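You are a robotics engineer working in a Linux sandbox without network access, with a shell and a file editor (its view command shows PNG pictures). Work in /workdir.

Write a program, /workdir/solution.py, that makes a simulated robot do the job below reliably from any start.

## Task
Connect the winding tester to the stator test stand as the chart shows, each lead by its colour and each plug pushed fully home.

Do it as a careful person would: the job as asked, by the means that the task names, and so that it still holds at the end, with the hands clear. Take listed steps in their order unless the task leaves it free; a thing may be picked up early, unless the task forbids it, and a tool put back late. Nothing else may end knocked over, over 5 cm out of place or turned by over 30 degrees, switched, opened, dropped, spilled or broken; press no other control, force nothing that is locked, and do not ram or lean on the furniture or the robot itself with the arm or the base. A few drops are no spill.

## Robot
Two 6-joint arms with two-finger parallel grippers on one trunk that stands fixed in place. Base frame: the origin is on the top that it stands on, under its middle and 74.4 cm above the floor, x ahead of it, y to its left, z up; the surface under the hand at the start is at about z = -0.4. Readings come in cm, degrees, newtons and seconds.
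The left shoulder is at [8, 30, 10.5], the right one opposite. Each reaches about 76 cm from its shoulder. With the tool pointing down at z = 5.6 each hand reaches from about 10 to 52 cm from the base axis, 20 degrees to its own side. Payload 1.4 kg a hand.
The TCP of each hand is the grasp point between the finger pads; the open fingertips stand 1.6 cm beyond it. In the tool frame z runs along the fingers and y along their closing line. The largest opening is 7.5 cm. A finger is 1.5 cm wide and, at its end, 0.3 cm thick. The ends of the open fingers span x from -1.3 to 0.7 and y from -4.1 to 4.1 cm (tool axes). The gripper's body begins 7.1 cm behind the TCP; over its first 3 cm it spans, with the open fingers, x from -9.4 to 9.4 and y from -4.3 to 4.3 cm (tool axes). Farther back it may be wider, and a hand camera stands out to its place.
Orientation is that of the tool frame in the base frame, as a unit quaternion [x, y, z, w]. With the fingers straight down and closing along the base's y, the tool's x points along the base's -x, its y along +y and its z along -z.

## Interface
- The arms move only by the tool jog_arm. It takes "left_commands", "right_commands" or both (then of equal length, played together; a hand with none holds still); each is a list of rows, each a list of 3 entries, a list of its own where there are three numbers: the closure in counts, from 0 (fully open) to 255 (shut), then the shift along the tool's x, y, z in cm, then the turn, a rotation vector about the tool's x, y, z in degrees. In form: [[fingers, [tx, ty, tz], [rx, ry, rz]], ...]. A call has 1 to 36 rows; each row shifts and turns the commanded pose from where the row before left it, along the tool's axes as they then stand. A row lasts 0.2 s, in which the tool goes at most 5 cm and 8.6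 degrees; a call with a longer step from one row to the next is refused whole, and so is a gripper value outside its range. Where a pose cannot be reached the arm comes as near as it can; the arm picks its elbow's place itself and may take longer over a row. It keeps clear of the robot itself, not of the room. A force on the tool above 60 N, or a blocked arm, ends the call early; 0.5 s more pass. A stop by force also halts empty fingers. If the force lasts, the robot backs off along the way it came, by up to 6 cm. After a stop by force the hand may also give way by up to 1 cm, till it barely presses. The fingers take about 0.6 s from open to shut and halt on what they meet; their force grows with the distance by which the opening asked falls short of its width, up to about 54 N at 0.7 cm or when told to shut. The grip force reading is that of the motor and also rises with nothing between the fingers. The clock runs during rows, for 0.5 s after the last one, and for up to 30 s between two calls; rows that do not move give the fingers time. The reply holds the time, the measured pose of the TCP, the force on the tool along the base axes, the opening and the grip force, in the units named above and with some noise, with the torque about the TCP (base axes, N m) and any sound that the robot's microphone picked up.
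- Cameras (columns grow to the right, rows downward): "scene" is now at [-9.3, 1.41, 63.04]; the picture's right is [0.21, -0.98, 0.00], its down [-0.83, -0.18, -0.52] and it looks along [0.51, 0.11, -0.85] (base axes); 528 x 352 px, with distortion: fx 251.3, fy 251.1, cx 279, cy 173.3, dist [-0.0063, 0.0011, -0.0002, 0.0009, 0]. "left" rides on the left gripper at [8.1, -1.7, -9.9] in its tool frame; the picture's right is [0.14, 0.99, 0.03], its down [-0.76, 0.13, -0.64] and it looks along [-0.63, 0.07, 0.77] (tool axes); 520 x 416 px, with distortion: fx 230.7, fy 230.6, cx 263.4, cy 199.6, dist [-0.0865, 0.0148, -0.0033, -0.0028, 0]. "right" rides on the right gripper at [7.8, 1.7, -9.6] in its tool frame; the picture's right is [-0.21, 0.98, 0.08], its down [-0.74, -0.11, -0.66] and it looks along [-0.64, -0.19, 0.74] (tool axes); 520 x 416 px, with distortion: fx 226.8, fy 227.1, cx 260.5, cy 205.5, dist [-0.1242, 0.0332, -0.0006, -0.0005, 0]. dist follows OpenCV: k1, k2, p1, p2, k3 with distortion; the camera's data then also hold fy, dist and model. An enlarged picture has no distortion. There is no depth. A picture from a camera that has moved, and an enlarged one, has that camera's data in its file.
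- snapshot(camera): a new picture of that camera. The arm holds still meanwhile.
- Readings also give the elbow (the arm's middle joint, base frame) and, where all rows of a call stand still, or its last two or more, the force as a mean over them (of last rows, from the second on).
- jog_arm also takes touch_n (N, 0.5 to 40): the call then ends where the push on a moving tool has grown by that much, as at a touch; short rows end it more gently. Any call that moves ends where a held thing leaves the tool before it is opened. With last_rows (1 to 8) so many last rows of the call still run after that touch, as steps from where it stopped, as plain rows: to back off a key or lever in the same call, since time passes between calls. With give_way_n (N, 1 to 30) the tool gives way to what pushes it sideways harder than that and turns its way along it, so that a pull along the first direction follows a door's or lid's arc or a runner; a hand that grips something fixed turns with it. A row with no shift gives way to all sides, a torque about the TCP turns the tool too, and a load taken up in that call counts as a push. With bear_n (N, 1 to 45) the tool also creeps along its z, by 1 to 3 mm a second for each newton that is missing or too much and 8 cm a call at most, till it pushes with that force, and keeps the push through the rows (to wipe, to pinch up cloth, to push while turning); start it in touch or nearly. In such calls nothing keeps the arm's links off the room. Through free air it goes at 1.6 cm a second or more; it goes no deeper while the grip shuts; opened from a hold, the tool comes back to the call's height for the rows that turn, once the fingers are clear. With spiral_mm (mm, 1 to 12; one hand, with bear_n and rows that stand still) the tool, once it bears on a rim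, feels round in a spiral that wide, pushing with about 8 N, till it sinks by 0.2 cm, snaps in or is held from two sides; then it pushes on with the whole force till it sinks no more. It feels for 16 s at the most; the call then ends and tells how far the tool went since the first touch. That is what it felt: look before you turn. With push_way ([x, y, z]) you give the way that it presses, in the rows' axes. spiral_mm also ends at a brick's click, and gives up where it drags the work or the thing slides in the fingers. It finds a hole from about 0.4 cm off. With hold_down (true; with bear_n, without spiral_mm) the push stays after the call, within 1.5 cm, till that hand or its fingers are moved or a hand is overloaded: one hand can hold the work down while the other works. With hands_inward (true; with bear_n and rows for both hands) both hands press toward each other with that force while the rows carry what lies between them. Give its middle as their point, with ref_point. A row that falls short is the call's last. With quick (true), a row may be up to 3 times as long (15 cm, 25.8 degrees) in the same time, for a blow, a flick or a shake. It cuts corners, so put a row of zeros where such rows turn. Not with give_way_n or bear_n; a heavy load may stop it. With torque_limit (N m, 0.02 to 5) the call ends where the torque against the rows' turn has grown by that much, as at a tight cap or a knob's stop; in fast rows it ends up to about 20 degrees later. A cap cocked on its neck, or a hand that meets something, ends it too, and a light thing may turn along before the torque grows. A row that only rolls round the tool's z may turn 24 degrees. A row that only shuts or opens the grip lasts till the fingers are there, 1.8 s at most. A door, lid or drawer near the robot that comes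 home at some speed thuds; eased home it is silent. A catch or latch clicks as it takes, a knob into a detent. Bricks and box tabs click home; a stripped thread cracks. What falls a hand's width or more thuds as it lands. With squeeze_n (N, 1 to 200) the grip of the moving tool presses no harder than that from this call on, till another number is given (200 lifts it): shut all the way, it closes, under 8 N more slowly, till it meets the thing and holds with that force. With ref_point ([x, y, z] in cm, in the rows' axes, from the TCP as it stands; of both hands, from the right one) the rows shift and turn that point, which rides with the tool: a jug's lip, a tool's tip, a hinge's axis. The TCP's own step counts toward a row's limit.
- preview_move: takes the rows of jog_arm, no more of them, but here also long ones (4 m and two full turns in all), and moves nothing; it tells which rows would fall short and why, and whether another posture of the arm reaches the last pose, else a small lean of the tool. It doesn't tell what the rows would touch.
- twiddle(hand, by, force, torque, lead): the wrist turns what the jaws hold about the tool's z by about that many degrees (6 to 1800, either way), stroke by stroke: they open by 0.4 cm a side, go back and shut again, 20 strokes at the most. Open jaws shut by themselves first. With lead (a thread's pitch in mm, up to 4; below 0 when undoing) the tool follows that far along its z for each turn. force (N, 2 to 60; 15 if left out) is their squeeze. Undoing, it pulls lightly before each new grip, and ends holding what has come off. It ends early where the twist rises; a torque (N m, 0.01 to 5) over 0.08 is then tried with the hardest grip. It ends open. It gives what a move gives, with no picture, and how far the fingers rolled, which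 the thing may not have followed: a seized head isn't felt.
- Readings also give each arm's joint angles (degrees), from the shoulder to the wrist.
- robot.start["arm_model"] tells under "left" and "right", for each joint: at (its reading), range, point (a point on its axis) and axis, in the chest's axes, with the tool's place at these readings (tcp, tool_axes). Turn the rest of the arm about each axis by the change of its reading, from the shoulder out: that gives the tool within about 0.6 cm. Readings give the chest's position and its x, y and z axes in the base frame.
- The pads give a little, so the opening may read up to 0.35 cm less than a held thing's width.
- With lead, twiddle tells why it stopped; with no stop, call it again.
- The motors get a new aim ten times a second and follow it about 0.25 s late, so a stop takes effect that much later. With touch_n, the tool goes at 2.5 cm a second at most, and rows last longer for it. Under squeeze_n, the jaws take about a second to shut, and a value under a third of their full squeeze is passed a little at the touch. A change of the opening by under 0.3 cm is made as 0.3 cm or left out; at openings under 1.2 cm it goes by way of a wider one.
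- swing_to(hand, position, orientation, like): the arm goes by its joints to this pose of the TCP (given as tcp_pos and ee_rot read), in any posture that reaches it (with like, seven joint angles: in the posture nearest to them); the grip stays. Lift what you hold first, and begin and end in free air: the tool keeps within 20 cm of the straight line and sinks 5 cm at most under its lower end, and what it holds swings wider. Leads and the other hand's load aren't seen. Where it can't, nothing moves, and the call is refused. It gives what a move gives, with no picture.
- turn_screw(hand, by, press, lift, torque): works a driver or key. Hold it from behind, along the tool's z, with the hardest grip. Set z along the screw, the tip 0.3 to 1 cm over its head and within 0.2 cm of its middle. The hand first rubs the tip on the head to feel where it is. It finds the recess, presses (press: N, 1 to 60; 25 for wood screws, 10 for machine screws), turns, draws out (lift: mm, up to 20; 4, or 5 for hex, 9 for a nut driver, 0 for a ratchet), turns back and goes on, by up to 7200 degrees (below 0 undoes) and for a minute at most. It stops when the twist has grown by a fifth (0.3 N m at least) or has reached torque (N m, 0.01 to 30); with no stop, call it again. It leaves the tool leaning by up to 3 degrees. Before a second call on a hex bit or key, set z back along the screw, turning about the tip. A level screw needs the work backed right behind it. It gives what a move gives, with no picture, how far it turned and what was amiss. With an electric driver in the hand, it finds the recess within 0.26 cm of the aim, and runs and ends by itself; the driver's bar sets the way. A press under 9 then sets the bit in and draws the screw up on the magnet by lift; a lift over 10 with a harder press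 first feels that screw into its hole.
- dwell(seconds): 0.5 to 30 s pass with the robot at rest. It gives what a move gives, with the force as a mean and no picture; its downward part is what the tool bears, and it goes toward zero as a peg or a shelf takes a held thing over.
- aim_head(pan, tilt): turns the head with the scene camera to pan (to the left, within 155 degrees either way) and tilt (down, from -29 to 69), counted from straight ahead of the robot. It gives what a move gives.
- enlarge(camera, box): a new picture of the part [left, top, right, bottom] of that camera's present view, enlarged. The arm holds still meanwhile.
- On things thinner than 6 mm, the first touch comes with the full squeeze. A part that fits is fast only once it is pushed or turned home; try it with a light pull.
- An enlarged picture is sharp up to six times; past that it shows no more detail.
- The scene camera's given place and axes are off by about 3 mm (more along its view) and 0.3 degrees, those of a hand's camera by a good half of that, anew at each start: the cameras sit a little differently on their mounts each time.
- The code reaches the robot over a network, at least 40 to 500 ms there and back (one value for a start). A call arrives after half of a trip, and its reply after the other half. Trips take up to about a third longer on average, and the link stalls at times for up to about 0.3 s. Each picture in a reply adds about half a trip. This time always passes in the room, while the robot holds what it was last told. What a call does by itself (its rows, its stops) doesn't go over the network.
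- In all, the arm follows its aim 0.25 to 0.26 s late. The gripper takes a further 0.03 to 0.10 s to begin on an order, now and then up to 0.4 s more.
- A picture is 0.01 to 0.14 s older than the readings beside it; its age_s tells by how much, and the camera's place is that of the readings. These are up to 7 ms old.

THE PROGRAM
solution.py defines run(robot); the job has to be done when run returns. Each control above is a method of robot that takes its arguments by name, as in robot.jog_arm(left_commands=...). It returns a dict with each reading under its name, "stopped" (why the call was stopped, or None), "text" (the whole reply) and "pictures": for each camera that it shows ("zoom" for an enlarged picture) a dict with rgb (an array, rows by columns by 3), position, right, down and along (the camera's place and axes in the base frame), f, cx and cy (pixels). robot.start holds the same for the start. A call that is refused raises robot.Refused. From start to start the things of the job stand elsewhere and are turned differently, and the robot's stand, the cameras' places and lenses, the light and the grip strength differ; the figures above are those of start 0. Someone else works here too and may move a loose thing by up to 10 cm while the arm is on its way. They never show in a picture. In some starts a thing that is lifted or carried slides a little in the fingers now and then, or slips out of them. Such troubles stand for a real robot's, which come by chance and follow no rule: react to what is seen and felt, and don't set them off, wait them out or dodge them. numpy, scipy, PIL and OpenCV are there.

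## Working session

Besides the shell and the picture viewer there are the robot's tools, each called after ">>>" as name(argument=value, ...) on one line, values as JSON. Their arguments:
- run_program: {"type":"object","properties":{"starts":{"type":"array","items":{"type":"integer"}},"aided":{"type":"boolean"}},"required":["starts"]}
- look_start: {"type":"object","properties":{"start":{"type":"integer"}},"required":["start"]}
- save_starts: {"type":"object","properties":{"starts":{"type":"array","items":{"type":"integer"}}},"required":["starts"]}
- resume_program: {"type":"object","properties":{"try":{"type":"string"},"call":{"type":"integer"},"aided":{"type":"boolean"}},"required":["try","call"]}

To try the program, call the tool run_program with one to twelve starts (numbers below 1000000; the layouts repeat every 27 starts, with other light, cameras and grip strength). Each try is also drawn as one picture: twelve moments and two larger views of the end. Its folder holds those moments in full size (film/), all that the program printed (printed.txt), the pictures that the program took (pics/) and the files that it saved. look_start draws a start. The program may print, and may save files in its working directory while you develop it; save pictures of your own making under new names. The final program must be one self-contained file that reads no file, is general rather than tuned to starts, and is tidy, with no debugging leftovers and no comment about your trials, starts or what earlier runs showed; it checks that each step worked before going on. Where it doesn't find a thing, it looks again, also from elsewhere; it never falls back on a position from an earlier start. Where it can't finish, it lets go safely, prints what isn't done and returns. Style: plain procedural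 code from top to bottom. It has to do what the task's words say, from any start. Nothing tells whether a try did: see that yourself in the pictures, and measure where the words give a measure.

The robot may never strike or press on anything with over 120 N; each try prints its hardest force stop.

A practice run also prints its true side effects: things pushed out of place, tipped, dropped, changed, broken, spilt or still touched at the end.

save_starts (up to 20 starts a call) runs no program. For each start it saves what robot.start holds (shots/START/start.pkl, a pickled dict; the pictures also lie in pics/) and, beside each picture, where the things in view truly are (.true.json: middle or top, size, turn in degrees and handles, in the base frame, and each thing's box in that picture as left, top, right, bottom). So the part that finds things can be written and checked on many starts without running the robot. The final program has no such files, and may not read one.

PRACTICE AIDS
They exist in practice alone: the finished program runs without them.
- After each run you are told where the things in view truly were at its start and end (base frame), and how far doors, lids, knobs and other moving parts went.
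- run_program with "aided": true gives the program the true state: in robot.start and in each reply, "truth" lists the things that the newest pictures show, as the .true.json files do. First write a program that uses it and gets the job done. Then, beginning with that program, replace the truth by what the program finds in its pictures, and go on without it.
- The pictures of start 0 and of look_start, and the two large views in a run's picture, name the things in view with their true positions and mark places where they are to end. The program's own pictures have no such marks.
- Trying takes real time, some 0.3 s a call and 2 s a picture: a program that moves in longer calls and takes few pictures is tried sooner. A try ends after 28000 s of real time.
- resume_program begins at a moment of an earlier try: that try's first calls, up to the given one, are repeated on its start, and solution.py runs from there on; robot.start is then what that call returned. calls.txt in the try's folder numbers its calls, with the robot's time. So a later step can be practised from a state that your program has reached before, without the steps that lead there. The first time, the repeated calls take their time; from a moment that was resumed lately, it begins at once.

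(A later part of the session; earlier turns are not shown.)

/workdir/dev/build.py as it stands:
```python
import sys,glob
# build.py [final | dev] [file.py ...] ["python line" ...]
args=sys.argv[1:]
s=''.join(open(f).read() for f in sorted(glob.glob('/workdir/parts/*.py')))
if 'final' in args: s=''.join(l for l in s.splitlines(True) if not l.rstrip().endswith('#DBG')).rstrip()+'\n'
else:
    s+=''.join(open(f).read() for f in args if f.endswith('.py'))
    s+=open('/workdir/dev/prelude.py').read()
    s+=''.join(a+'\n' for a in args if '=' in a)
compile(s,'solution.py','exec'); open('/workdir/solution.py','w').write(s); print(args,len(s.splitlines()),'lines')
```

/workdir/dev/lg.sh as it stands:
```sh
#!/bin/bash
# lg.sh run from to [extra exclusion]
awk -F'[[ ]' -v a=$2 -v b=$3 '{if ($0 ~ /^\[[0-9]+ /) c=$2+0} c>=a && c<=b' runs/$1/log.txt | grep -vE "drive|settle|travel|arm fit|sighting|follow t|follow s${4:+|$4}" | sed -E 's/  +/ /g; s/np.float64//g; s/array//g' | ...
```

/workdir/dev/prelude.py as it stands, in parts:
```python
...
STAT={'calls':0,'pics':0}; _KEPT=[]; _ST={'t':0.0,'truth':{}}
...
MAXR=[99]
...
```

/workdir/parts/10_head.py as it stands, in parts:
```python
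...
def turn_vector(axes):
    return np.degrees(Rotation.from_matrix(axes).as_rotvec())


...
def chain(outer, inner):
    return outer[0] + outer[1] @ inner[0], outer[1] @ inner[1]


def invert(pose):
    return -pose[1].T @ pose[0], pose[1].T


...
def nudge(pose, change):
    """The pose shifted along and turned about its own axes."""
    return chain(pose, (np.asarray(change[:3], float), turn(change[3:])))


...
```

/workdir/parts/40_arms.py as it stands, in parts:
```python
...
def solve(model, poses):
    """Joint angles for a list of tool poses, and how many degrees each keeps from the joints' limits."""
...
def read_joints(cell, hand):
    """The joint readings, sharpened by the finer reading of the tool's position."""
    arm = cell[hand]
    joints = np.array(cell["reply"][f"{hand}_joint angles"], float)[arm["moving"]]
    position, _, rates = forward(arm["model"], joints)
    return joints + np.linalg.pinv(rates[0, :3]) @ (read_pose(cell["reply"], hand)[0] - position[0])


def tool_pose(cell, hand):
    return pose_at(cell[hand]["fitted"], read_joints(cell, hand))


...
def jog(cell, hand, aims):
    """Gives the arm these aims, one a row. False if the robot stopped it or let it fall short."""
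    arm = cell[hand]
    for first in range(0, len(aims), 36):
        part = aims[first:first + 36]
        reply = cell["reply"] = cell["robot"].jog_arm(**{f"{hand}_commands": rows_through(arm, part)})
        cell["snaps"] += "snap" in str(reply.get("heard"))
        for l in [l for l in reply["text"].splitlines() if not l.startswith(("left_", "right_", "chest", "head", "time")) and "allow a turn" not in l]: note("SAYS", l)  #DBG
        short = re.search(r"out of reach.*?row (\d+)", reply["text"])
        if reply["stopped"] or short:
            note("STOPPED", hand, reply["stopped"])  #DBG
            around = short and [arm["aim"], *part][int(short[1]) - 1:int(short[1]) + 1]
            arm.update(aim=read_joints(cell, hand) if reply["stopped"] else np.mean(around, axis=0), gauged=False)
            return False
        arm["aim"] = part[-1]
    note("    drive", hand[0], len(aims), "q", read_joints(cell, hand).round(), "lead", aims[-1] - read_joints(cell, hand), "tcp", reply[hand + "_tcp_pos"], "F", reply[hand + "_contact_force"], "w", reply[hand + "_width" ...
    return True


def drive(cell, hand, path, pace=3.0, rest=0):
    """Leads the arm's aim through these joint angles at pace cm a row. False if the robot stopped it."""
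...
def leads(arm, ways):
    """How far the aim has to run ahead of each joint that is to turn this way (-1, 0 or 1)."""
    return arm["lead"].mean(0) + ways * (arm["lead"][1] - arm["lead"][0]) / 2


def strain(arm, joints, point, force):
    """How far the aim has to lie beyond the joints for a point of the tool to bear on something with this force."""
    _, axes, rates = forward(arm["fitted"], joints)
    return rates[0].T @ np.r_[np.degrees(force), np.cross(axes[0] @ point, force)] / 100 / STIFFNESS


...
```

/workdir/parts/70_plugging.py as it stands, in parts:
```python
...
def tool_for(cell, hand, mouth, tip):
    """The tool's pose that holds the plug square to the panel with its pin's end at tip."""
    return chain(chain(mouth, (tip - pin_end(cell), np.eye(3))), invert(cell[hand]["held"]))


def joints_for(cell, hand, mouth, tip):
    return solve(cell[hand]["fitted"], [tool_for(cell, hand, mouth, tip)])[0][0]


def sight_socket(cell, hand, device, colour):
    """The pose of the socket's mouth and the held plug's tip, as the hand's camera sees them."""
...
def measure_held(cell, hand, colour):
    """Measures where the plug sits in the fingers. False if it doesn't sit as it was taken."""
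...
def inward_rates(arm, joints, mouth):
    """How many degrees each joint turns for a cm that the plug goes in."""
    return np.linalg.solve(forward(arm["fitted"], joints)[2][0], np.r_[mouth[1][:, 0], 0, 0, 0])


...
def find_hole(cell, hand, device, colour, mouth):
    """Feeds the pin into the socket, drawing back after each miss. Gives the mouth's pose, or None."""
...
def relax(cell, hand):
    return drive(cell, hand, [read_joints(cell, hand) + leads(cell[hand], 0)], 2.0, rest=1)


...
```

```bash
cd /workdir && cat > dev/sum.py <<'EOF'
import sys,glob,re
for d in sorted(glob.glob(f'/workdir/runs/{sys.argv[1]}_start*'),key=lambda d:int(d.split('start')[1])):
    if sys.argv[2:] and d.split('start')[1] not in sys.argv[2:]: continue
    o=[]; nl=nf=0; last=None
    for l in open(d+'/log.txt'):
        m=re.match(r'\[(\d+) (\d+)s\] (.*)',l)
        if not m:
            if 'Error' in l or 'Refused' in l: o.append(l.strip()[:120])
            continue
        c,t,x=m.groups(); w=re.sub(r'[][(),]|array',' ',x).split()
        if not w: continue
        if w[0]=='==': o.append(f"\n {c} {w[1][0]}{w[2][:3]}>{w[3][:1]}" if w[1]!='RELAY' else f"| {c} r{w[2][:3]}{w[3][0]}{w[5][0]}"); nl=nf=0
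        elif w[0]=='line': nl+=1
        elif w[0]=='FED': nf+=1
        elif w[0]=='PUSH': last=w
        elif w[0]=='touch': o.append(f"hold@{last[3]}({last[4]})" if last else 'hold')
        elif w[0]=='SNAP': o.append(f"snap@{w[3]}"+(f"(x{w[4]} y{w[5]} z{w[6]} mv{w[7]})" if len(w)>7 else ''))
        elif w[0]=='PLUGGED': o.append(f"{w[3]} l{nl}f{nf}"+(f" last@{last[3]}({last[4]})" if w[3]=='False' and last else ''))
        elif w[0]=='SETBACK': o.append(f'SETB'+(f'(l{nl}f{nf})' if nl else ''))
        elif w[0]=='TAKE': o.append(f'TF{w[2]}')
        elif w[0]=='SAYS' and 'snap' not in x: o.append(f"<{c}:"+(re.sub(r'.*\(row \d+: (the arm would )?','',x)[:28])+'>')
        elif w[0]=='STOPPED' and w[2]!='None': o.append(f'<{c}:STOP>')
        elif w[0] in('NO','!!') or 'FAILED' in x: o.append(f'<{c}:{x[:40]}>' if w[0]=='!!' else f'<{c}:{x[:14]}>')
        elif w[0]=='END': o.append(f'END {c} {t}s')
    print('##',d.split('start')[1],' '.join(o))
EOF
python3 dev/sum.py 020
```

```text
## 0 | 48 rblall 
 74 Pbla>t hold@22(1.24) False l1f2 last@16(1.42) | 157 rblarr 
 183 Pbla>s hold@14(1.21) False l4f1 last@16(1.25) 
 265 Pblu>t hold@12(0.98) False l4f3 last@18(1.23) | 352 rblurr TF0.00 SETB | 375 rblurr TF0.00 SETB 
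 399 Pred>s snap@7(x1.02 y-0.1 z0.07 mv0.2) True l2f2 | 450 rredll END 465 789s
## 2 
 48 Pbla>t hold@22(1.12) False l6f5 last@18(1.13) | 151 rblarr | 176 rblarr 
 201 Pbla>s hold@22(1.3) False l3f1 last@16(1.32) 
 289 Pblu>t TF3.59 SETB 
 308 Pblu>t TF3.59 SETB 
 331 Pred>t SETB(l25f12) 
 443 Pred>t SETB(l28f16) | 564 ryelrr END 580 1040s
## 5 <38:the arm can't take that pose> 
 51 Pbla>t SETB(l29f10) 
 162 Pbla>t SETB(l17f11) | 253 rblull 
 280 Pblu>t hold@22(0.63) <362:SAYS stops so far: 1> <362:SAYS stopped in row 6 (left > <362:STOP> snap@24(x0.76 y-0.04 z0.11 mv0.04) <364:SAYS stops so far: 1> <365:SAYS stops so far: 1> <366:SAYS stops so far: 1> <367:SAYS stops so far: 1> False l4f3 last@21(0.72) <368:SAYS stops so far: 1> <369:SAYS stops so far: 1> <370:SAYS stops so far: 1> <371:SAYS stops so far: 1> <372:SAYS stops so far: 1> <373:SAYS stops so far: 1> <374:joint 4 at its end (1 is at > <374:SAYS stops so far: 2, the ha> <374:SAYS stopped in row 4 (right> <374:STOP> <375:SAYS stops so far: 2, the ha> <376:SAYS stops so far: 2, the ha> | 385 rblurr <386:SAYS stops so far: 2, the ha> <388:SAYS stops so far: 2, the ha> <389:SAYS stops so far: 2, the ha> <390:SAYS stops so far: 2, the ha> <392:SAYS stops so far: 2, the ha> <393:SAYS stops so far: 2, the ha> <394:SAYS stops so far: 2, the ha> <396:SAYS stops so far: 2, the ha> <397:SAYS stops so far: 2, the ha> <398:SAYS stops so far: 2, the ha> <399:SAYS stops so far: 2, the ha> <400:SAYS stops so far: 2, the ha> <401:SAYS stops so far: 2, the ha> <402:SAYS stops so far: 2, the ha> | 411 rblurr <412:SAYS stops so far: 2, the ha> <414:SAYS stops so far: 2, the ha> <415:SAYS stops so far: 2, the ha> <416:SAYS stops so far: 2, the ha> <418:SAYS stops so far: 2, the ha> <419:SAYS stops so far: 2, the ha> <420:SAYS stops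 so far: 2, the ha> <422:SAYS stops so far: 2, the ha> <423:SAYS stops so far: 2, the ha> <424:SAYS stops so far: 2, the ha> <425:SAYS stops so far: 2, the ha> <426:SAYS stops so far: 2, the ha> | 435 rblurr <436:SAYS stops so far: 2, the ha> <438:SAYS stops so far: 2, the ha> <439:SAYS stops so far: 2, the ha> <440:SAYS stops so far: 2, the ha> <442:SAYS stops so far: 2, the ha> <443:SAYS stops so far: 2, the ha> <444:SAYS stops so far: 2, the ha> <446:SAYS stops so far: 2, the ha> <447:SAYS stops so far: 2, the ha> <448:SAYS stops so far: 2, the ha> <449:SAYS stops so far: 2, the ha> SETB <450:SAYS stops so far: 2, the ha> | 459 rblurr <460:SAYS stops so far: 2, the ha> <462:SAYS stops so far: 2, the ha> <464:SAYS stops so far: 2, the ha> <465:SAYS stops so far: 2, the ha> <466:SAYS stops so far: 2, the ha> <468:SAYS stops so far: 2, the ha> <469:SAYS stops so far: 2, the ha> <470:SAYS stops so far: 2, the ha> <471:SAYS stops so far: 2, the ha> <472:SAYS stops so far: 2, the ha> <473:SAYS stops so far: 2, the ha> SETB <474:SAYS stops so far: 2, the ha> 
 484 Pred>s <485:SAYS stops so far: 2, the ha> <487:SAYS stops so far: 2, the ha> <488:SAYS stops so far: 2, the ha> <489:SAYS stops so far: 2, the ha> <491:SAYS stops so far: 2, the ha> <492:SAYS stops so far: 2, the ha> <493:SAYS stops so far: 2, the ha> <495:SAYS stops so far: 2, the ha> <496:SAYS stops so far: 2, the ha> <497:SAYS stops so far: 2, the ha> <500:SAYS stops so far: 2, the ha> <501:SAYS stops so far: 2, the ha> <503:SAYS stops so far: 2, the ha> <505:SAYS stops so far: 2, the ha> <507:SAYS stops so far: 2, the ha> <509:SAYS stops so far: 2, the ha> <512:SAYS stops so far: 2, the ha> <514:SAYS stops so far: 2, the ha> <516:SAYS stops so far: 2, the ha> <518:SAYS stops so far: 2, the ha> <520:SAYS stops so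 far: 2, the ha> <522:SAYS stops so far: 2, the ha> <524:SAYS stops so far: 2, the ha> <526:SAYS stops so far: 2, the ha> <528:SAYS stops so far: 2, the ha> <530:SAYS stops so far: 2, the ha> <532:SAYS stops so far: 2, the ha> <534:SAYS stops so far: 2, the ha> <536:SAYS stops so far: 2, the ha> <538:SAYS stops so far: 2, the ha> <540:SAYS stops so far: 2, the ha> <541:SAYS stops so far: 2, the ha> <542:SAYS stops so far: 2, the ha> hold@22(0.61) <543:SAYS stops so far: 2, the ha> <545:SAYS stops so far: 2, the ha> <547:SAYS stops so far: 2, the ha> <549:SAYS stops so far: 2, the ha> <551:SAYS stops so far: 2, the ha> <553:SAYS stops so far: 2, the ha> <555:SAYS stops so far: 2, the ha> <557:SAYS stops so far: 2, the ha> <559:SAYS stops so far: 2, the ha> <561:SAYS stops so far: 2, the ha> <562:SAYS stops so far: 2, the ha> <563:SAYS stops so far: 2, the ha> <564:SAYS stops so far: 2, the ha> False l3f2 last@21(0.64) <565:SAYS stops so far: 2, the ha> <566:SAYS stops so far: 2, the ha> <567:SAYS stops so far: 2, the ha> END 567 838s
## 6 
 48 Pbla>t hold@22(0.78) False l2f2 last@14(0.89) | 133 rblarr 
 159 Pbla>s hold@14(1.15) False l3f1 last@24(1.22) 
 246 Pblu>t hold@9(0.44) False l1f3 last@14(0.95) | 319 rblurr <363:follow FAILED > | 372 rblurr SETB <401:follow FAILED > | 410 rblurr SETB <439:follow FAILED > 
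 447 Pred>s TF3.56 SETB <482:follow FAILED > 
 490 Pred>s TF3.56 SETB END 498 614s
## 11 
 48 Pbla>t snap@9(x1.69 y0.01 z0.04 mv0.16) True l3f1 | 103 rblarr 
 129 Pbla>s snap@12(x1.53 y-0.04 z0. mv0.37) True l4f2 
 193 Pblu>t snap@12(x1.35 y-0.01 z0.08 mv0.15) True l3f3 | 254 rblurr | 280 rblurr | 304 rblurr SETB | 326 rblurr SETB 
 351 Pred>t snap@8(x1.37 y0.01 z0.05 mv0.15) True l3f2 END 395 634s
## 23 
 48 Pbla>s hold@18(0.58) False l11f8 last@16(0.64) | 165 rblall | 191 rblall | 216 rblall SETB | 241 rblall SETB | 268 rblull 
 295 Pblu>t hold@22(0.81) False l4f1 last@14(0.96) | 383 rblurr 
 407 Pblu>s hold@8(0.4) False l1f2 last@16(0.41) END 468 704s
```

```bash
cd /workdir && sed -i "s/and 'snap' not in x:/and 'snap' not in x and 'so far' not in x:/" dev/sum.py && sed -i 's/("left_", "right_", "chest", "head", "time")/("left_", "right_", "chest", "head", "time", "stops so")/' parts/40_arms.py && X="sight|candidate|ready|rel |gauge|panel |hold |grip|spot|hands|so far"; dev/lg.sh 020_start0 74 260 "$X" | cut -c1-110 | sed -E 's/black (tester|stand) //'; dev/lg.sh 020_start23 407 468 "$X" | cut -c1-110| sed -E 's/blue (tester|stand) //'
```

```text
[74 102s] == PLUG black tester
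[86 130s] held black [ 0.04 0.14 -0.01] 0.69
[86 130s] pitch 0.60 14.05 13.09
[90 135s] line [ 0.02 -0.03 0.12]
[92 138s] FED wanted [-0.85 0. 0.1 ] tip [0.17 0. 0.06]
[94 142s] FED wanted [-0.85 0. 0.1 ] tip [ 0.26 -0.01 0.07]
[97 147s] PUSH 2 [0.33 0. 0.06] [-0.02 -0.01 -0.04] [-0.9 0.4 -0.9]
[99 151s] PUSH 3 [ 0.43 -0. 0.06] [ 0.02 -0.01 0.01] [-1.1 0.6 -1.1]
[101 155s] PUSH 4 [0.48 0. 0.06] [0.04 0. 0.07] [-1.6 0.7 -1.3]
[103 158s] PUSH 5 [ 0.65 -0. 0.05] [0.05 0. 0.11] [-2. 0.8 -1.6]
[105 162s] PUSH 6 [ 0.86 -0.01 0.04] [0.07 0.01 0.14] [-2.2 0.7 -1.8]
[107 166s] PUSH 7 [ 0.96 -0.01 0.04] [ 0.12 -0. 0.09] [-2.4 0.7 -2. ]
[109 170s] PUSH 8 [ 1.04 -0.02 0.04] [0.18 0.04 0.15] [-2.4 0.7 -2.2]
[111 174s] PUSH 9 [ 1.05 -0.02 0.04] [0.21 0.05 0.16] [-2.5 0.7 -2.2]
[113 178s] PUSH 10 [ 1.05 -0.02 0.04] [0.23 0.04 0.24] [-2.6 0.8 -2.2]
[115 181s] PUSH 12 [ 1.05 -0.02 0.04] [0.28 0.07 0.29] [-2.7 0.8 -2.2]
[117 185s] PUSH 14 [ 1.05 -0.02 0.03] [0.33 0.07 0.3 ] [-2.9 0.8 -2.2]
[119 189s] PUSH 16 [ 1.05 -0.02 0.03] [0.37 0.03 0.37] [-3. 0.8 -2.2]
[121 193s] PUSH 18 [ 1.05 -0.02 0.03] [0.43 0.05 0.41] [-3.1 0.8 -2.2]
[123 197s] PUSH 22 [ 1.24 -0.02 0.04] [0.51 0.06 0.42] [-3.3 0.5 -1.9]
[126 209s] touch [0.55 0.47 0.14] [55.31 6.16 11.59]
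[127 212s] press [-1.05 1.01 -0.53] [0.4, 0.8, 15.5]
[130 216s] PUSH 6 [ 1.24 -0.02 0.03] [0.14 0.02 0.14] [-3.8 0.6 -1.5]
[132 220s] PUSH 8 [ 1.25 -0.01 0.03] [0.2 0.02 0.2 ] [-4. 0.6 -1.4]
[134 224s] PUSH 10 [ 1.25 -0.01 0.03] [0.28 0.07 0.32] [-4.2 0.6 -1.4]
[136 227s] PUSH 12 [ 1.27 -0.01 0.03] [0.36 0.06 0.49] [-4.6 0.6 -1.6]
[138 231s] PUSH 14 [ 1.35 -0.02 0.05] [ 0.96 -0.08 0.72] [-5. -0.5 -1.6]
[140 235s] PUSH 16 [ 1.42 -0.02 0.06] [ 1.49 -0.16 1.04] [-5.2 -1.4 -1.6]
[141 239s] after [-1.44 1.09 -0.55]
[144 247s] PLUGGED False
[147 252s] #### ROUND 3 {'tester': {'black': False}, 'stand': {}}
[149 256s] seat tester black -0.24 [-2.32 0.04 -0.2 ] 0.68
[157 256s] == RELAY black right for right
[173 296s] #### ROUND 4 {'tester': {'black': False}, 'stand': {}}
[175 302s] seat tester black -0.25 [-2.77 0.01 -0.14] 0.69
[183 302s] == PLUG black stand
[195 330s] held black [ 0.05 -0.08 -0.01] 0.76
[195 330s] pitch -0.50 17.55 17.45
[199 336s] line [-0.18 0.08 -0.27]
[201 339s] line [-0.14 0.1 -0.23]
[203 342s] line [-0.09 0.11 -0.11]
[205 345s] line [-0.02 0.02 0.02]
[207 347s] FED wanted [-0.85 0. 0.1 ] tip [ 0.34 -0.02 0.03]
[210 351s] PUSH 2 [ 0.42 -0.01 0.01] [ 0.04 -0. -0.06] [-0.2 1. 0.2]
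[212 355s] PUSH 3 [ 0.51 -0. 0. ] [0.04 0.06 0.06] [-0.3 1.1 0.2]
[214 358s] PUSH 4 [ 0.53 -0. 0. ] [ 0.05 0.01 -0.06] [-0.4 1.1 0.2]
[216 362s] PUSH 5 [ 0.75 -0.01 0.03] [ 0.07 0. -0.02] [-0.6 1.2 0.1]
[218 365s] PUSH 6 [ 0.98 -0.01 0.02] [ 0.1 -0.05 -0.13] [-0.8 1.2 0. ]
[220 368s] PUSH 7 [ 1.07 -0.01 0.01] [ 0.14 -0.02 -0.05] [-0.9 1.4 -0.1]
[222 372s] PUSH 8 [ 1.08 -0.01 0.01] [ 0.17 -0.03 -0.1 ] [-0.9 1.4 -0. ]
[224 375s] PUSH 9 [ 1.09 -0.02 0.01] [ 0.2 -0.03 -0.04] [-1. 1.3 -0. ]
[226 378s] PUSH 10 [ 1.12 -0.01 0.01] [ 0.21 -0.03 -0.08] [-1. 1.3 0. ]
[228 382s] PUSH 12 [ 1.15 -0.02 0.01] [ 0.27 -0.06 -0.15] [-1.1 1.3 -0. ]
[230 385s] PUSH 14 [ 1.21 -0.02 0.02] [ 0.55 -0.19 0.62] [-1.5 0.8 -0.9]
[233 397s] touch [ 0.49 -0.38 0.42] [ 49.37 -18.63 14.85]
[234 400s] press [-0.25 -0.64 -0.59] [2.4, -0.2, 13.1]
[237 404s] PUSH 6 [ 1.21 -0.02 0.02] [ 0.1 -0.01 -0.07] [-1.6 1.2 -1. ]
[239 408s] PUSH 8 [ 1.21 -0.03 0.01] [ 0.15 -0.06 -0.14] [-1.7 1.6 -1. ]
[241 411s] PUSH 10 [ 1.21 -0.03 0.01] [ 0.24 -0.07 -0.04] [-1.7 1.5 -1. ]
[243 414s] PUSH 12 [ 1.23 -0.03 0.01] [ 0.47 -0.17 0.4 ] [-2.2 1.4 -1.2]
[245 418s] PUSH 14 [ 1.24 -0.03 0.01] [ 0.89 -0.3 1.41] [-3.1 1. -1.6]
[247 421s] PUSH 16 [ 1.25 -0.04 0.03] [ 1.44 -0.43 2.72] [-4.1 0.1 -2.3]
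[248 424s] after [-0.33 -0.64 -0.58]
[251 433s] PLUGGED False
[254 438s] #### ROUND 5 {'tester': {'black': False}, 'stand': {'black': False}}
[256 441s] seat tester black -0.26 [-2.93 -0.09 0.14] 0.70
[257 441s] seat stand black 0.41 [-3.89 -0.15 -0.37] 0.66
[407 599s] == PLUG blue stand
[421 625s] held blue [-0.05 -0.14 -0.01] 0.79
[421 625s] pitch -2.60 1.97 3.93
[425 630s] line [0.27 0.01 0.1 ]
[427 632s] FED wanted [-0.85 0. 0.1 ] tip [0.18 0.02 0.06]
[429 635s] FED wanted [-0.85 0. 0.1 ] tip [0.28 0.03 0.06]
[432 639s] PUSH 2 [0.29 0.03 0.06] [-0.01 0.02 0.03] [-0.4 1.3 0.1]
[434 642s] PUSH 3 [0.3 0.03 0.06] [ 0.03 -0.04 0. ] [-0.4 1.9 0.2]
[436 644s] PUSH 4 [0.36 0.03 0.06] [ 0.04 -0.07 0.03] [-0.6 2.7 0.1]
[438 648s] PUSH 5 [0.38 0.03 0.07] [ 0.09 -0.06 -0.01] [-0.6 3.5 0.3]
[440 650s] PUSH 6 [0.39 0.03 0.07] [ 0.1 -0.11 -0.01] [-0.7 4.3 0.1]
[442 653s] PUSH 7 [0.39 0.03 0.06] [ 0.14 -0.15 0.03] [-0.8 5.1 0.1]
[444 656s] PUSH 8 [0.4 0.02 0.06] [ 0.64 -0.29 1.41] [-0.6 4.8 -1.7]
[447 666s] touch [0.7 0.05 0.44] [ 55.55 -14.49 13.89]
[448 670s] press [-0.09 -0.05 -0.53] [1.2, 1.4, 15.3]
[451 673s] PUSH 6 [0.39 0.02 0.05] [ 0.17 -0.12 -0.1 ] [-0.6 5.5 -1.7]
[453 676s] PUSH 8 [0.39 0.02 0.04] [ 0.22 -0.18 -0.11] [-0.6 5.5 -1.7]
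[455 679s] PUSH 10 [0.39 0.02 0.03] [ 0.28 -0.21 -0.08] [-0.7 5.6 -1.7]
[457 682s] PUSH 12 [0.39 0.02 0.02] [ 0.55 -0.34 0.31] [-1. 5.7 -1.8]
[459 685s] PUSH 14 [0.41 0.02 0.01] [ 0.98 -0.48 0.79] [-1.3 5.6 -2.2]
[461 688s] PUSH 16 [ 0.41 0.02 -0. ] [ 1.43 -0.63 1.56] [-1.2 5.3 -2.7]
[462 690s] after [-0.25 -0.03 -0.55]
[465 699s] PLUGGED False
[468 704s] #### ROUND 10 {'stand': {'black': False, 'blue': False}, 'tester': {'blue': False}}
[468 704s] END real 1250.54 cpu 94.72
```

```bash
cd /workdir && awk '/^\[36[0-9] |^\[37[0-5] /' runs/020_start5/log.txt | grep -v "so far" | sed -E 's/  +/ /g' | cut -c1-230 | head -24
cat > dev/x3.py <<'EOF'
import pickle
XR=[]
def xshove(cell,hand,mouth,tip,force,variant):
    arm=cell[hand]; s=np.sign(force); goal=tip+[.15*s,0,0]
    joints=joints_for(cell,hand,mouth,goal); ways=s*np.sign(inward_rates(arm,joints,mouth))
    load=strain(arm,joints,arm['held'][0],force*mouth[1][:,0])
    if variant=='plain': return drive(cell,hand,[joints+load+leads(arm,ways)],1.0,rest=3)
    if variant=='rock': return drive(cell,hand,[joints+load+leads(arm,w*ways) for w in (0,1,1,-1,-1,0,1,1,1)],2.0)
    if variant=='wiggle':
        piv=chain(mouth,(goal*[.5,1,1],np.eye(3))); T=chain(invert(piv),tool_for(cell,hand,mouth,goal))
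        Q=solve(arm['fitted'],[chain(nudge(piv,[0,0,0,0,p,y]),T) for p,y in ((0,0),(2.5,0),(-2.5,0),(0,0),(0,1.5),(0,-1.5),(0,0))])[0]
        return drive(cell,hand,list(Q+load+leads(arm,ways)),.5,rest=1)
def xseries(cell,hand,device,colour,forces,variant):
    relax(cell,hand); snaps=cell['snaps']; mouth,tip=sight_socket(cell,hand,device,colour); first=mouth; out=[]
    for force in (0,)+forces:
        if force: xshove(cell,hand,mouth,tip,force,variant); mouth,tip=sight_socket(cell,hand,device,colour)
        mv=(mouth[0]-first[0])@first[1][:,0]; ang=turn_vector(mouth[1].T@chain(tool_pose(cell,hand),cell[hand]['held'])[1])
        XR.append(dict(hand=hand,kind=device['kind'],variant=variant,force=force,aim=cell[hand]['aim'],q=read_joints(cell,hand),W=np.r_[cell['reply'][hand+'_contact_force'],cell['reply'][hand+'_ft_torque']],mouth=mouth,tip=tip,mv=mv,ang=ang,snap=cell['snaps']>snaps,model=cell[hand]['fitted'],lead=cell[hand]['lead'].copy(),heard=cell['reply'].get('heard'),call=STAT['calls']))
        if cell['snaps']>snaps or abs(mv)>.3+.024*abs(force) or (force<0 and tip[0]<XR[-1-len(out)-1]['tip'][0]-.4): break
        if force: out.append(force)
    relax(cell,hand); pickle.dump(XR,open('R.pkl','wb'))
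def press_home(cell,hand,device,colour):
    for variant in ('plain','wiggle','rock','plain'):
        xseries(cell,hand,device,colour,tuple(range(4,27,2)),variant)
        measure_held(cell,hand,colour)
        xseries(cell,hand,device,colour,tuple(range(-4,-21,-2)),'wiggle')
        mouth,tip=sight_socket(cell,hand,device,colour)
        if tip[0]<.25 and not find_hole(cell,hand,device,colour,mouth): break
    XR.append(None)
    if XR.count(None)==2: MAXR[0]=0
    return True
EOF
python3 dev/build.py dev/x3.py 'MAXR[0]=7' 'FIRST[:]=["red","blue","green","yellow","black"]'
```

```text
[360 526s] drive l 12 q [ 7. -2. 139. -8. 83. 5.] lead [ 0.47 -0.71 -5.88 -23.06 1.06 -0.2 ] tcp [43.22, 22.93, 4.46] F [-22.3, 4.8, 3.8] w 1.30
[361 526s] PUSH blue tester 21 [ 0.72 -0.04 0.1 ] [0.35 0. 0.21] [-4.5 -2.4 -1.9]
[362 528s] SAYS stopped in row 6 (left hand): the arm was blocked; the commanded pose is now the measured one
[362 528s] STOPPED left stopped in row 6 (left hand): the arm was blocked; the commanded pose is now the measured one
[363 528s] SNAP blue tester 24 [(array([ 0.76, -0.04, 0.11]), array([ 0.04, -0.09, -0.17]))]
[364 530s] drive l 2 q [ 8. -2. 140. -8. 83. 5.] lead [ 0.22 0.08 -0.45 0.47 0.05 0.29] tcp [42.88, 22.81, 4.12] F [-0.9, 1.1, 0.7] w 1.30
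[364 530s] after [-0.41 -0.01 0.42]
[365 533s] drive r 12 q [ 40. 39. 69. -29. 55. -46.] lead [ 0.47 16.69 -18.03 32.58 0.52 0.79] tcp [52.66, 18.17, 30.86] F [7.3, 7.5, 1.9] w 0.00
[366 539s] drive r 28 q [ 40. 33. 67. -21. 55. -45.] lead [ 0.64 29.51 -37.91 42.43 0.68 0.52] tcp [51.26, 16.62, 35.56] F [-7.3, -5.8, -4.0] w 0.00
[366 539s] travel right 6.71 0 20.38 [ 26. -42. 25.]
[367 545s] drive r 27 q [-58. -33. 154. 20. 47. -1.] lead [ 24.58 4.28 -50.13 50.5 41.74 -0.54] tcp [26.56, -41.48, 7.07] F [2.9, -3.5, 1.0] w 0.00
[367 545s] PLUGGED blue tester False
[368 546s] drive l 2 q [ 8. -2. 140. -8. 84. 5.] lead [ 0.28 0.13 -0.41 0.58 0.07 0.08] tcp [42.87, 22.77, 4.1] F [-2.1, 2.5, 0.6] w 1.30
[369 548s] drive l 4 q [ 8. -2. 140. -8. 84. 5.] lead [ 0.1 0.22 -0.43 0.55 -0.03 0.08] tcp [42.84, 22.68, 4.13] F [-2.1, 0.5, -0.6] w 2.59
[370 550s] drive l 8 q [ 8. -14. 137. 6. 84. 5.] lead [ 0.06 0.02 -1.36 1.53 0.09 -0.02] tcp [40.4, 23.02, 8.84] F [0.1, 0.4, -3.0] w 2.59
[370 550s] #### ROUND 5 {'tester': {'blue': False}, 'stand': {}}
[370 550s] travel left 1.68 0 17.89 [26. 42. 25.]
[371 552s] drive l 10 q [-30. -25. 99. 70. 89. 5.] lead [-0.18 0.79 -2.02 1.92 0.72 -0.88] tcp [26.32, 41.38, 24.78] F [0.2, -1.5, -3.7] w 2.59
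[372 554s] drive l 7 q [-27. -22. 95. 74. 93. 8.] lead [ 0.47 1.31 -2.09 1.73 0.79 0.13] tcp [26.48, 40.96, 24.95] F [-1.9, 0.0, -4.4] w 2.59
[373 556s] drive l 7 q [-35. -29. 101. 68. 86. 1.] lead [ 0.33 0.44 -0.14 -0.25 0.21 -0.77] tcp [25.27, 42.03, 25.27] F [2.3, -1.4, 3.9] w 2.59
[373 556s] gauge left [ 0.4 0.87 -1.12 0.74 0.5 -0.32] [0.07 0.44 0.97 0.99 0.29 0.45]
[373 556s] travel right 0.00 0 20.38 [ 26. -42. 25.]
[374 558s] SAYS right hand out of reach, approached as far as the arm can: row 4 (row 4: joint 4 at its end (1 is at the shoulder); short by 0.7 cm and 2.0 degrees)
[374 558s] SAYS stopped in row 4 (right hand): the force on the tool passed its limit at 280 N (the readings are from after the stop); the commanded pose is now the measured one
['dev/x3.py', 'MAXR[0]=7', 'FIRST[:]=["red","blue","green","yellow","black"]'] 1480 lines
```

>>> run_program(starts=[0,5,6,23])

```text
start 0: the program ran to its end; ended at 770 s after 470 calls; force stops 0; side effects: none; picture: runs/021_start0/film.png
truly, at the start (base frame, cm): red test lead middle [29.7, -1.5, -0.1]; red plug middle [34.5, 23.6, 0.3], turned -155.0 degrees; red plug middle [26.2, -25.6, 0.3], turned -178.0 degrees; yellow test lead middle [20.8, 9.6, -0.1]; yellow plug middle [22.6, 35.0, 0.3], turned -155.0 degrees; yellow plug middle [21.7, -16.2, 0.3], turned -84.0 degrees; blue test lead middle [39.2, 8.8, -0.1]; blue plug middle [42.8, 34.1, 0.3], turned -35.0 degrees; blue plug middle [36.9, -16.9, 0.3], turned -52.0 degrees; black test lead middle [24.5, 2.0, -0.1]; black plug middle [28.8, 26.2, 0.3], turned -85.0 degrees; black plug middle [13.9, -19.6, 0.3], turned -178.0 degrees; green test lead middle [34.1, -6.0, 0.0]; green plug middle [42.7, 18.6, 0.3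], turned -144.0 degrees; green plug middle [28.9, -30.7, 0.3], turned -22.0 degrees; stator test stand middle [46.5, -19.6, 6.7], turned -96.0 degrees
truly, at the end (base frame, cm): red test lead middle [34.5, 5.4, 1.0]; red plug middle [39.3, -14.5, 3.5], turned -175.0 degrees; yellow test lead middle [20.7, 9.6, -0.1]; yellow plug middle [22.6, 35.0, 0.3], turned -154.0 degrees; yellow plug middle [21.7, -16.2, 0.3], turned -84.0 degrees; blue test lead middle [39.1, 8.8, -0.1]; blue plug middle [42.8, 34.1, 0.3], turned -35.0 degrees; blue plug middle [36.9, -17.1, 0.3], turned -28.0 degrees; black test lead middle [24.7, 2.7, -0.1]; black plug middle [13.8, -19.7, 0.3], turned -178.0 degrees; green test lead middle [34.1, -6.0, 0.0]; green plug middle [28.9, -30.8, 0.3], turned -22.0 degrees; stator test stand middle [46.5, -19.6, 6.7], turned -96.0 degrees; connection chart middle [65.5, -12.8, 12.9], turned -100.0 degrees; winding tester middle [52.5, 11.3, 5.1], turned -109.0 degrees

start 5: the program ran to its end; ended at 603 s after 437 calls; force stops 0; side effects: none; picture: runs/021_start5/film.png
truly, at the start (base frame, cm): red test lead middle [28.7, 17.7, -0.3]; red plug middle [29.0, 41.1, 0.2], turned -66.0 degrees; red plug middle [28.5, -8.3, -0.1], turned 7.0 degrees; yellow test lead middle [24.3, 11.7, -0.6]; yellow plug middle [18.5, -12.5, -0.1], turned 86.0 degrees; blue test lead middle [41.4, 13.7, -0.6]; blue plug middle [45.9, 39.5, -0.1], turned -150.0 degrees; blue plug middle [37.1, -12.1, -0.1], turned -38.0 degrees; black test lead middle [28.1, 12.7, -0.6]; black plug middle [34.6, 35.7, -0.1], turned 155.0 degrees; black plug middle [25.3, -12.3, -0.1], turned -23.0 degrees; green test lead middle [34.5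, 3.8, -0.6]; green plug middle [37.6, 26.2, -0.1], turned -81.0 degrees; green plug middle [28.7, -19.3, -0.1], turned -77.0 degrees; winding tester middle [52.6, 21.0, 4.7], turned -100.0 degrees; stator test stand middle [49.0, -12.3, 6.4], turned -93.0 degrees
truly, at the end (base frame, cm): red test lead middle [28.9, 11.9, -0.2]; red plug middle [27.5, 35.0, 0.2], turned -67.0 degrees; red plug middle [40.0, -9.3, 0.2], turned 48.0 degrees; yellow test lead middle [24.3, 11.7, -0.6]; yellow plug middle [19.7, 36.8, -0.1], turned -102.0 degrees; yellow plug middle [18.5, -12.5, -0.1], turned 115.0 degrees; blue test lead middle [35.5, 10.4, 0.1]; blue plug middle [43.9, 22.6, 3.0], turned -9.0 degrees; blue plug middle [36.4, -13.4, -0.1], turned 116.0 degrees; black test lead middle [28.0, 12.7, -0.6]; black plug middle [34.7, 35.7, -0.1], turned 132.0 degrees; black plug middle [25.3, -12.3, -0.1], turned -26.0 degrees; green test lead middle [34.5, 3.7, -0.6]; green plug middle [37.6, 26.2, -0.1], turned -81.0 degrees; green plug middle [28.7, -19.3, -0.1], turned -78.0 degrees; winding tester middle [52.6, 21.0, 4.7], turned -100.0 degrees

start 6: the program ran to its end; ended at 388 s after 275 calls; force stops 0; side effects: blue test lead a is still touched; picture: runs/021_start6/film.png
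truly, at the start (base frame, cm): red test lead middle [29.5, -15.1, -0.4]; red plug middle [30.2, 11.0, -0.2], turned -136.0 degrees; red plug middle [28.2, -41.2, -0.2], turned 4.0 degrees; yellow test lead middle [15.1, -3.3, -0.6]; yellow plug middle [13.7, 20.4, -0.2], turned -57.0 degrees; yellow plug middle [15.2, -26.9, -0.2], turned -55.0 degrees; blue test lead middle [37.9, -7.1, -0.6]; blue plug middle [39.7, 19.0, -0.2], turned -160.0 degrees; blue plug middle [36.3, -33.1, -0.2], turned -9.0 degrees; black test lead middle [25.9, -7.1, -0.6]; black plug middle [20.4, 16.4, -0.2], turned 177.0 degrees; black plug middle [25.5, -29.0, -0.2], turned 17.0 degrees; green test lead middle [27.2, -6.6, -0.2]; green plug middle [25.4, 17.8, -0.2], turned -93.0 degrees; green plug middle [30.9, -29.9, -0.2], turned -150.0 degrees; stator test stand middle [47.0, -24.9, 6.2], turned -87.0 degrees
truly, at the end (base frame, cm): red test lead middle [29.4, -15.1, -0.4]; red plug middle [30.2, 11.0, -0.2], turned -129.0 degrees; red plug middle [28.2, -41.2, -0.2], turned 24.0 degrees; yellow test lead middle [15.1, -3.3, -0.6]; yellow plug middle [13.7, 20.4, -0.2], turned -57.0 degrees; yellow plug middle [15.2, -26.9, -0.2], turned -55.0 degrees; blue test lead middle [35.4, -15.1, 0.4]; blue plug middle [48.8, 1.6, 3.0], turned 65.0 degrees; blue plug middle [34.7, -40.0, 0.0], turned -75.0 degrees; black test lead middle [25.8, -7.1, -0.6]; black plug middle [20.4, 16.4, -0.2], turned -173.0 degrees; black plug middle [25.5, -29.0, -0.2], turned 16.0 degrees; green test lead middle [27.2, -6.6, -0.2]; green plug middle [25.4, 17.8, -0.1], turned -91.0 degrees; green plug middle [30.9, -29.9, -0.2], turned -68.0 degrees; winding tester middle [56.4, 1.1, 4.6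], turned -93.0 degrees
  device["plugged"][colour] = cell["snaps"] > snaps or press_home(cell, hand, device, colour)
                                                         ~~~~~~~~~~^^^^^^^^^^^^^^^^^^^^^^^^^^^^
  File "solution.py", line 1434, in press_home
    xseries(cell,hand,device,colour,tuple(range(4,27,2)),variant)
    ~~~~~~~^^^^^^^^^^^^^^^^^^^^^^^^^^^^^^^^^^^^^^^^^^^^^^^^^^^^^^
  File "solution.py", line 1427, in xseries
    mv=(mouth[0]-first[0])@first[1][:,0]; ang=turn_vector(mouth[1].T@chain(tool_pose(cell,hand),cell[hand]['held'])[1])
        ~~~~~^^^
TypeError: 'NoneType' object is not subscriptable

start 23: the program ran to its end; ended at 959 s after 675 calls; force stops 0; side effects: none; picture: runs/021_start23/film.png
truly, at the start (base frame, cm): red test lead middle [30.5, 0.5, -0.6]; red plug middle [27.6, 26.3, -0.3], turned 176.0 degrees; red plug middle [33.5, -25.3, -0.3], turned 154.0 degrees; yellow test lead middle [27.6, -16.5, -0.6]; yellow plug middle [18.3, 7.7, -0.3], turned 166.0 degrees; yellow plug middle [36.9, -40.8, -0.3], turned -135.0 degrees; blue test lead middle [38.5, 3.0, -0.5]; blue plug middle [38.6, 28.9, -0.3], turned 172.0 degrees; blue plug middle [35.0, -22.7, -0.3], turned -42.0 degrees; black test lead middle [25.3, -2.9, -0.6]; black plug middle [23.4, 22.2, -0.3], turned -153.0 degrees; black plug middle [26.2, -27.2, -0.3], turned -151.0 degrees; green test lead middle [37.2, -11.3, -0.5]; green plug middle [31.8, 12.9, -0.3], turned 10.0 degrees; green plug middle [41.7, -35.1, -0.3], turned -128.0 degrees; stator test stand middle [53.2, -15.6, 5.9], turned -95.0 degrees
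truly, at the end (base frame, cm): red test lead middle [27.8, 4.2, -0.3]; red plug middle [32.4, 27.5, -0.2], turned -134.0 degrees; red plug middle [33.3, -20.8, -0.3], turned 22.0 degrees; yellow test lead middle [27.6, -16.5, -0.6]; yellow plug middle [18.3, 7.7, -0.3], turned 164.0 degrees; yellow plug middle [36.9, -40.8, -0.3], turned -136.0 degrees; blue test lead middle [34.7, -2.9, 0.0]; blue plug middle [32.2, 22.1, -0.3], turned 19.0 degrees; blue plug middle [48.4, -20.2, 2.8], turned 144.0 degrees; black test lead middle [25.2, -2.9, -0.6]; black plug middle [23.4, 22.4, -0.3], turned 136.0 degrees; black plug middle [26.2, -27.5, -0.3], turned -153.0 degrees; green test lead middle [37.5, -11.2, -0.5]; green plug middle [31.8, 13.0, -0.2], turned 120.0 degrees; green plug middle [41.7, -35.1, -0.3], turned -124.0 degrees; stator test stand middle [55.8, -16.1, 5.9], turned -91.0 degrees
```

```bash
cd /workdir && ls . parts dev runs | head -120 && wc -l parts/*.py && python3 dev/sum.py 021
```

```text
.:
dev
parts
pics
runs
shots
solution.py
start0
view

dev:
a1.py
a2.py
a3.py
a4.py
a5.py
b1.py
b2.py
b3.py
b4.py
b5.py
b6.py
b7.py
build.py
c1.py
c2.py
c3.py
c4.py
c5.py
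c6.py
c7.py
e1.py
e2.py
e3.py
e4.py
e5.py
e6.py
e7.py
e8.py
e9.py
f1.py
f2.py
f3.py
f4.py
f5.py
fits.py
kin.py
lay.py
lg.sh
lib0.py
mont.py
pics.py
poses.pkl
pre.py
prelude.py
sum.py
x0.py
x1.py
x2.py
x3.py

parts:
10_head.py
20_panels.py
30_plugs.py
40_arms.py
50_looking.py
60_handling.py
70_plugging.py
90_job.py

runs:
003_start0
004_start0
005_start0
005_start1
005_start10
005_start11
005_start14
005_start22
005_start23
005_start3
005_start4
005_start5
005_start7
005_start9
006_start4
007_start10
008_start10
009_start0
010_start0
011_start0
012_start0
013_start0
014_start0
015_start0
016_start0
016_start14
016_start5
016_start7
017_start0
017_start10
017_start11
017_start14
017_start2
017_start23
017_start5
017_start6
018_start0
018_start6
019_start0
019_start11
019_start5
020_start0
020_start11
020_start2
020_start23
020_start5
020_start6
  176 parts/10_head.py
  173 parts/20_panels.py
  172 parts/30_plugs.py
  324 parts/40_arms.py
  129 parts/50_looking.py
  145 parts/60_handling.py
  191 parts/70_plugging.py
  100 parts/90_job.py
 1410 total
## 0 | 48 rredll 
 75 Pred>t <126:SAYS heard: pop> <219:SAYS heard: pop> <276:SAYS heard: pop> True l25f27 | 319 rredll 
 345 Pred>s <384:SAYS heard: pop> <414:SAYS heard: pop> True l9f7 END 470 770s
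## 5 
 48 Pred>s <87:SAYS heard: pop> True l35f16 | 202 rredrl TF0.00 SETB | 225 rredrl TF0.00 SETB | 246 rblull 
 272 Pblu>t <327:SAYS heard: pop> <357:SAYS heard: pop> <389:SAYS heard: pop> <421:SAYS heard: pop> True l22f10 END 437 603s
## 6 
 48 Pred>s TF3.60 SETB 
 65 Pred>s TF3.60 SETB | 84 rblurr 
 111 Pblu>t <275:NO PANEL {'cal> TypeError: 'NoneType' object is not subscriptable END 275 388s
## 23 | 48 rredll 
 73 Pred>t SETB(l18f27) 
 196 Pred>t SETB(l20f28) | 327 rblull 
 354 Pblu>t <405:SAYS stopped in row 5 (left > <405:STOP> True l19f24 | 518 rblurr 
 544 Pblu>s True l2f2 END 675 959s
```

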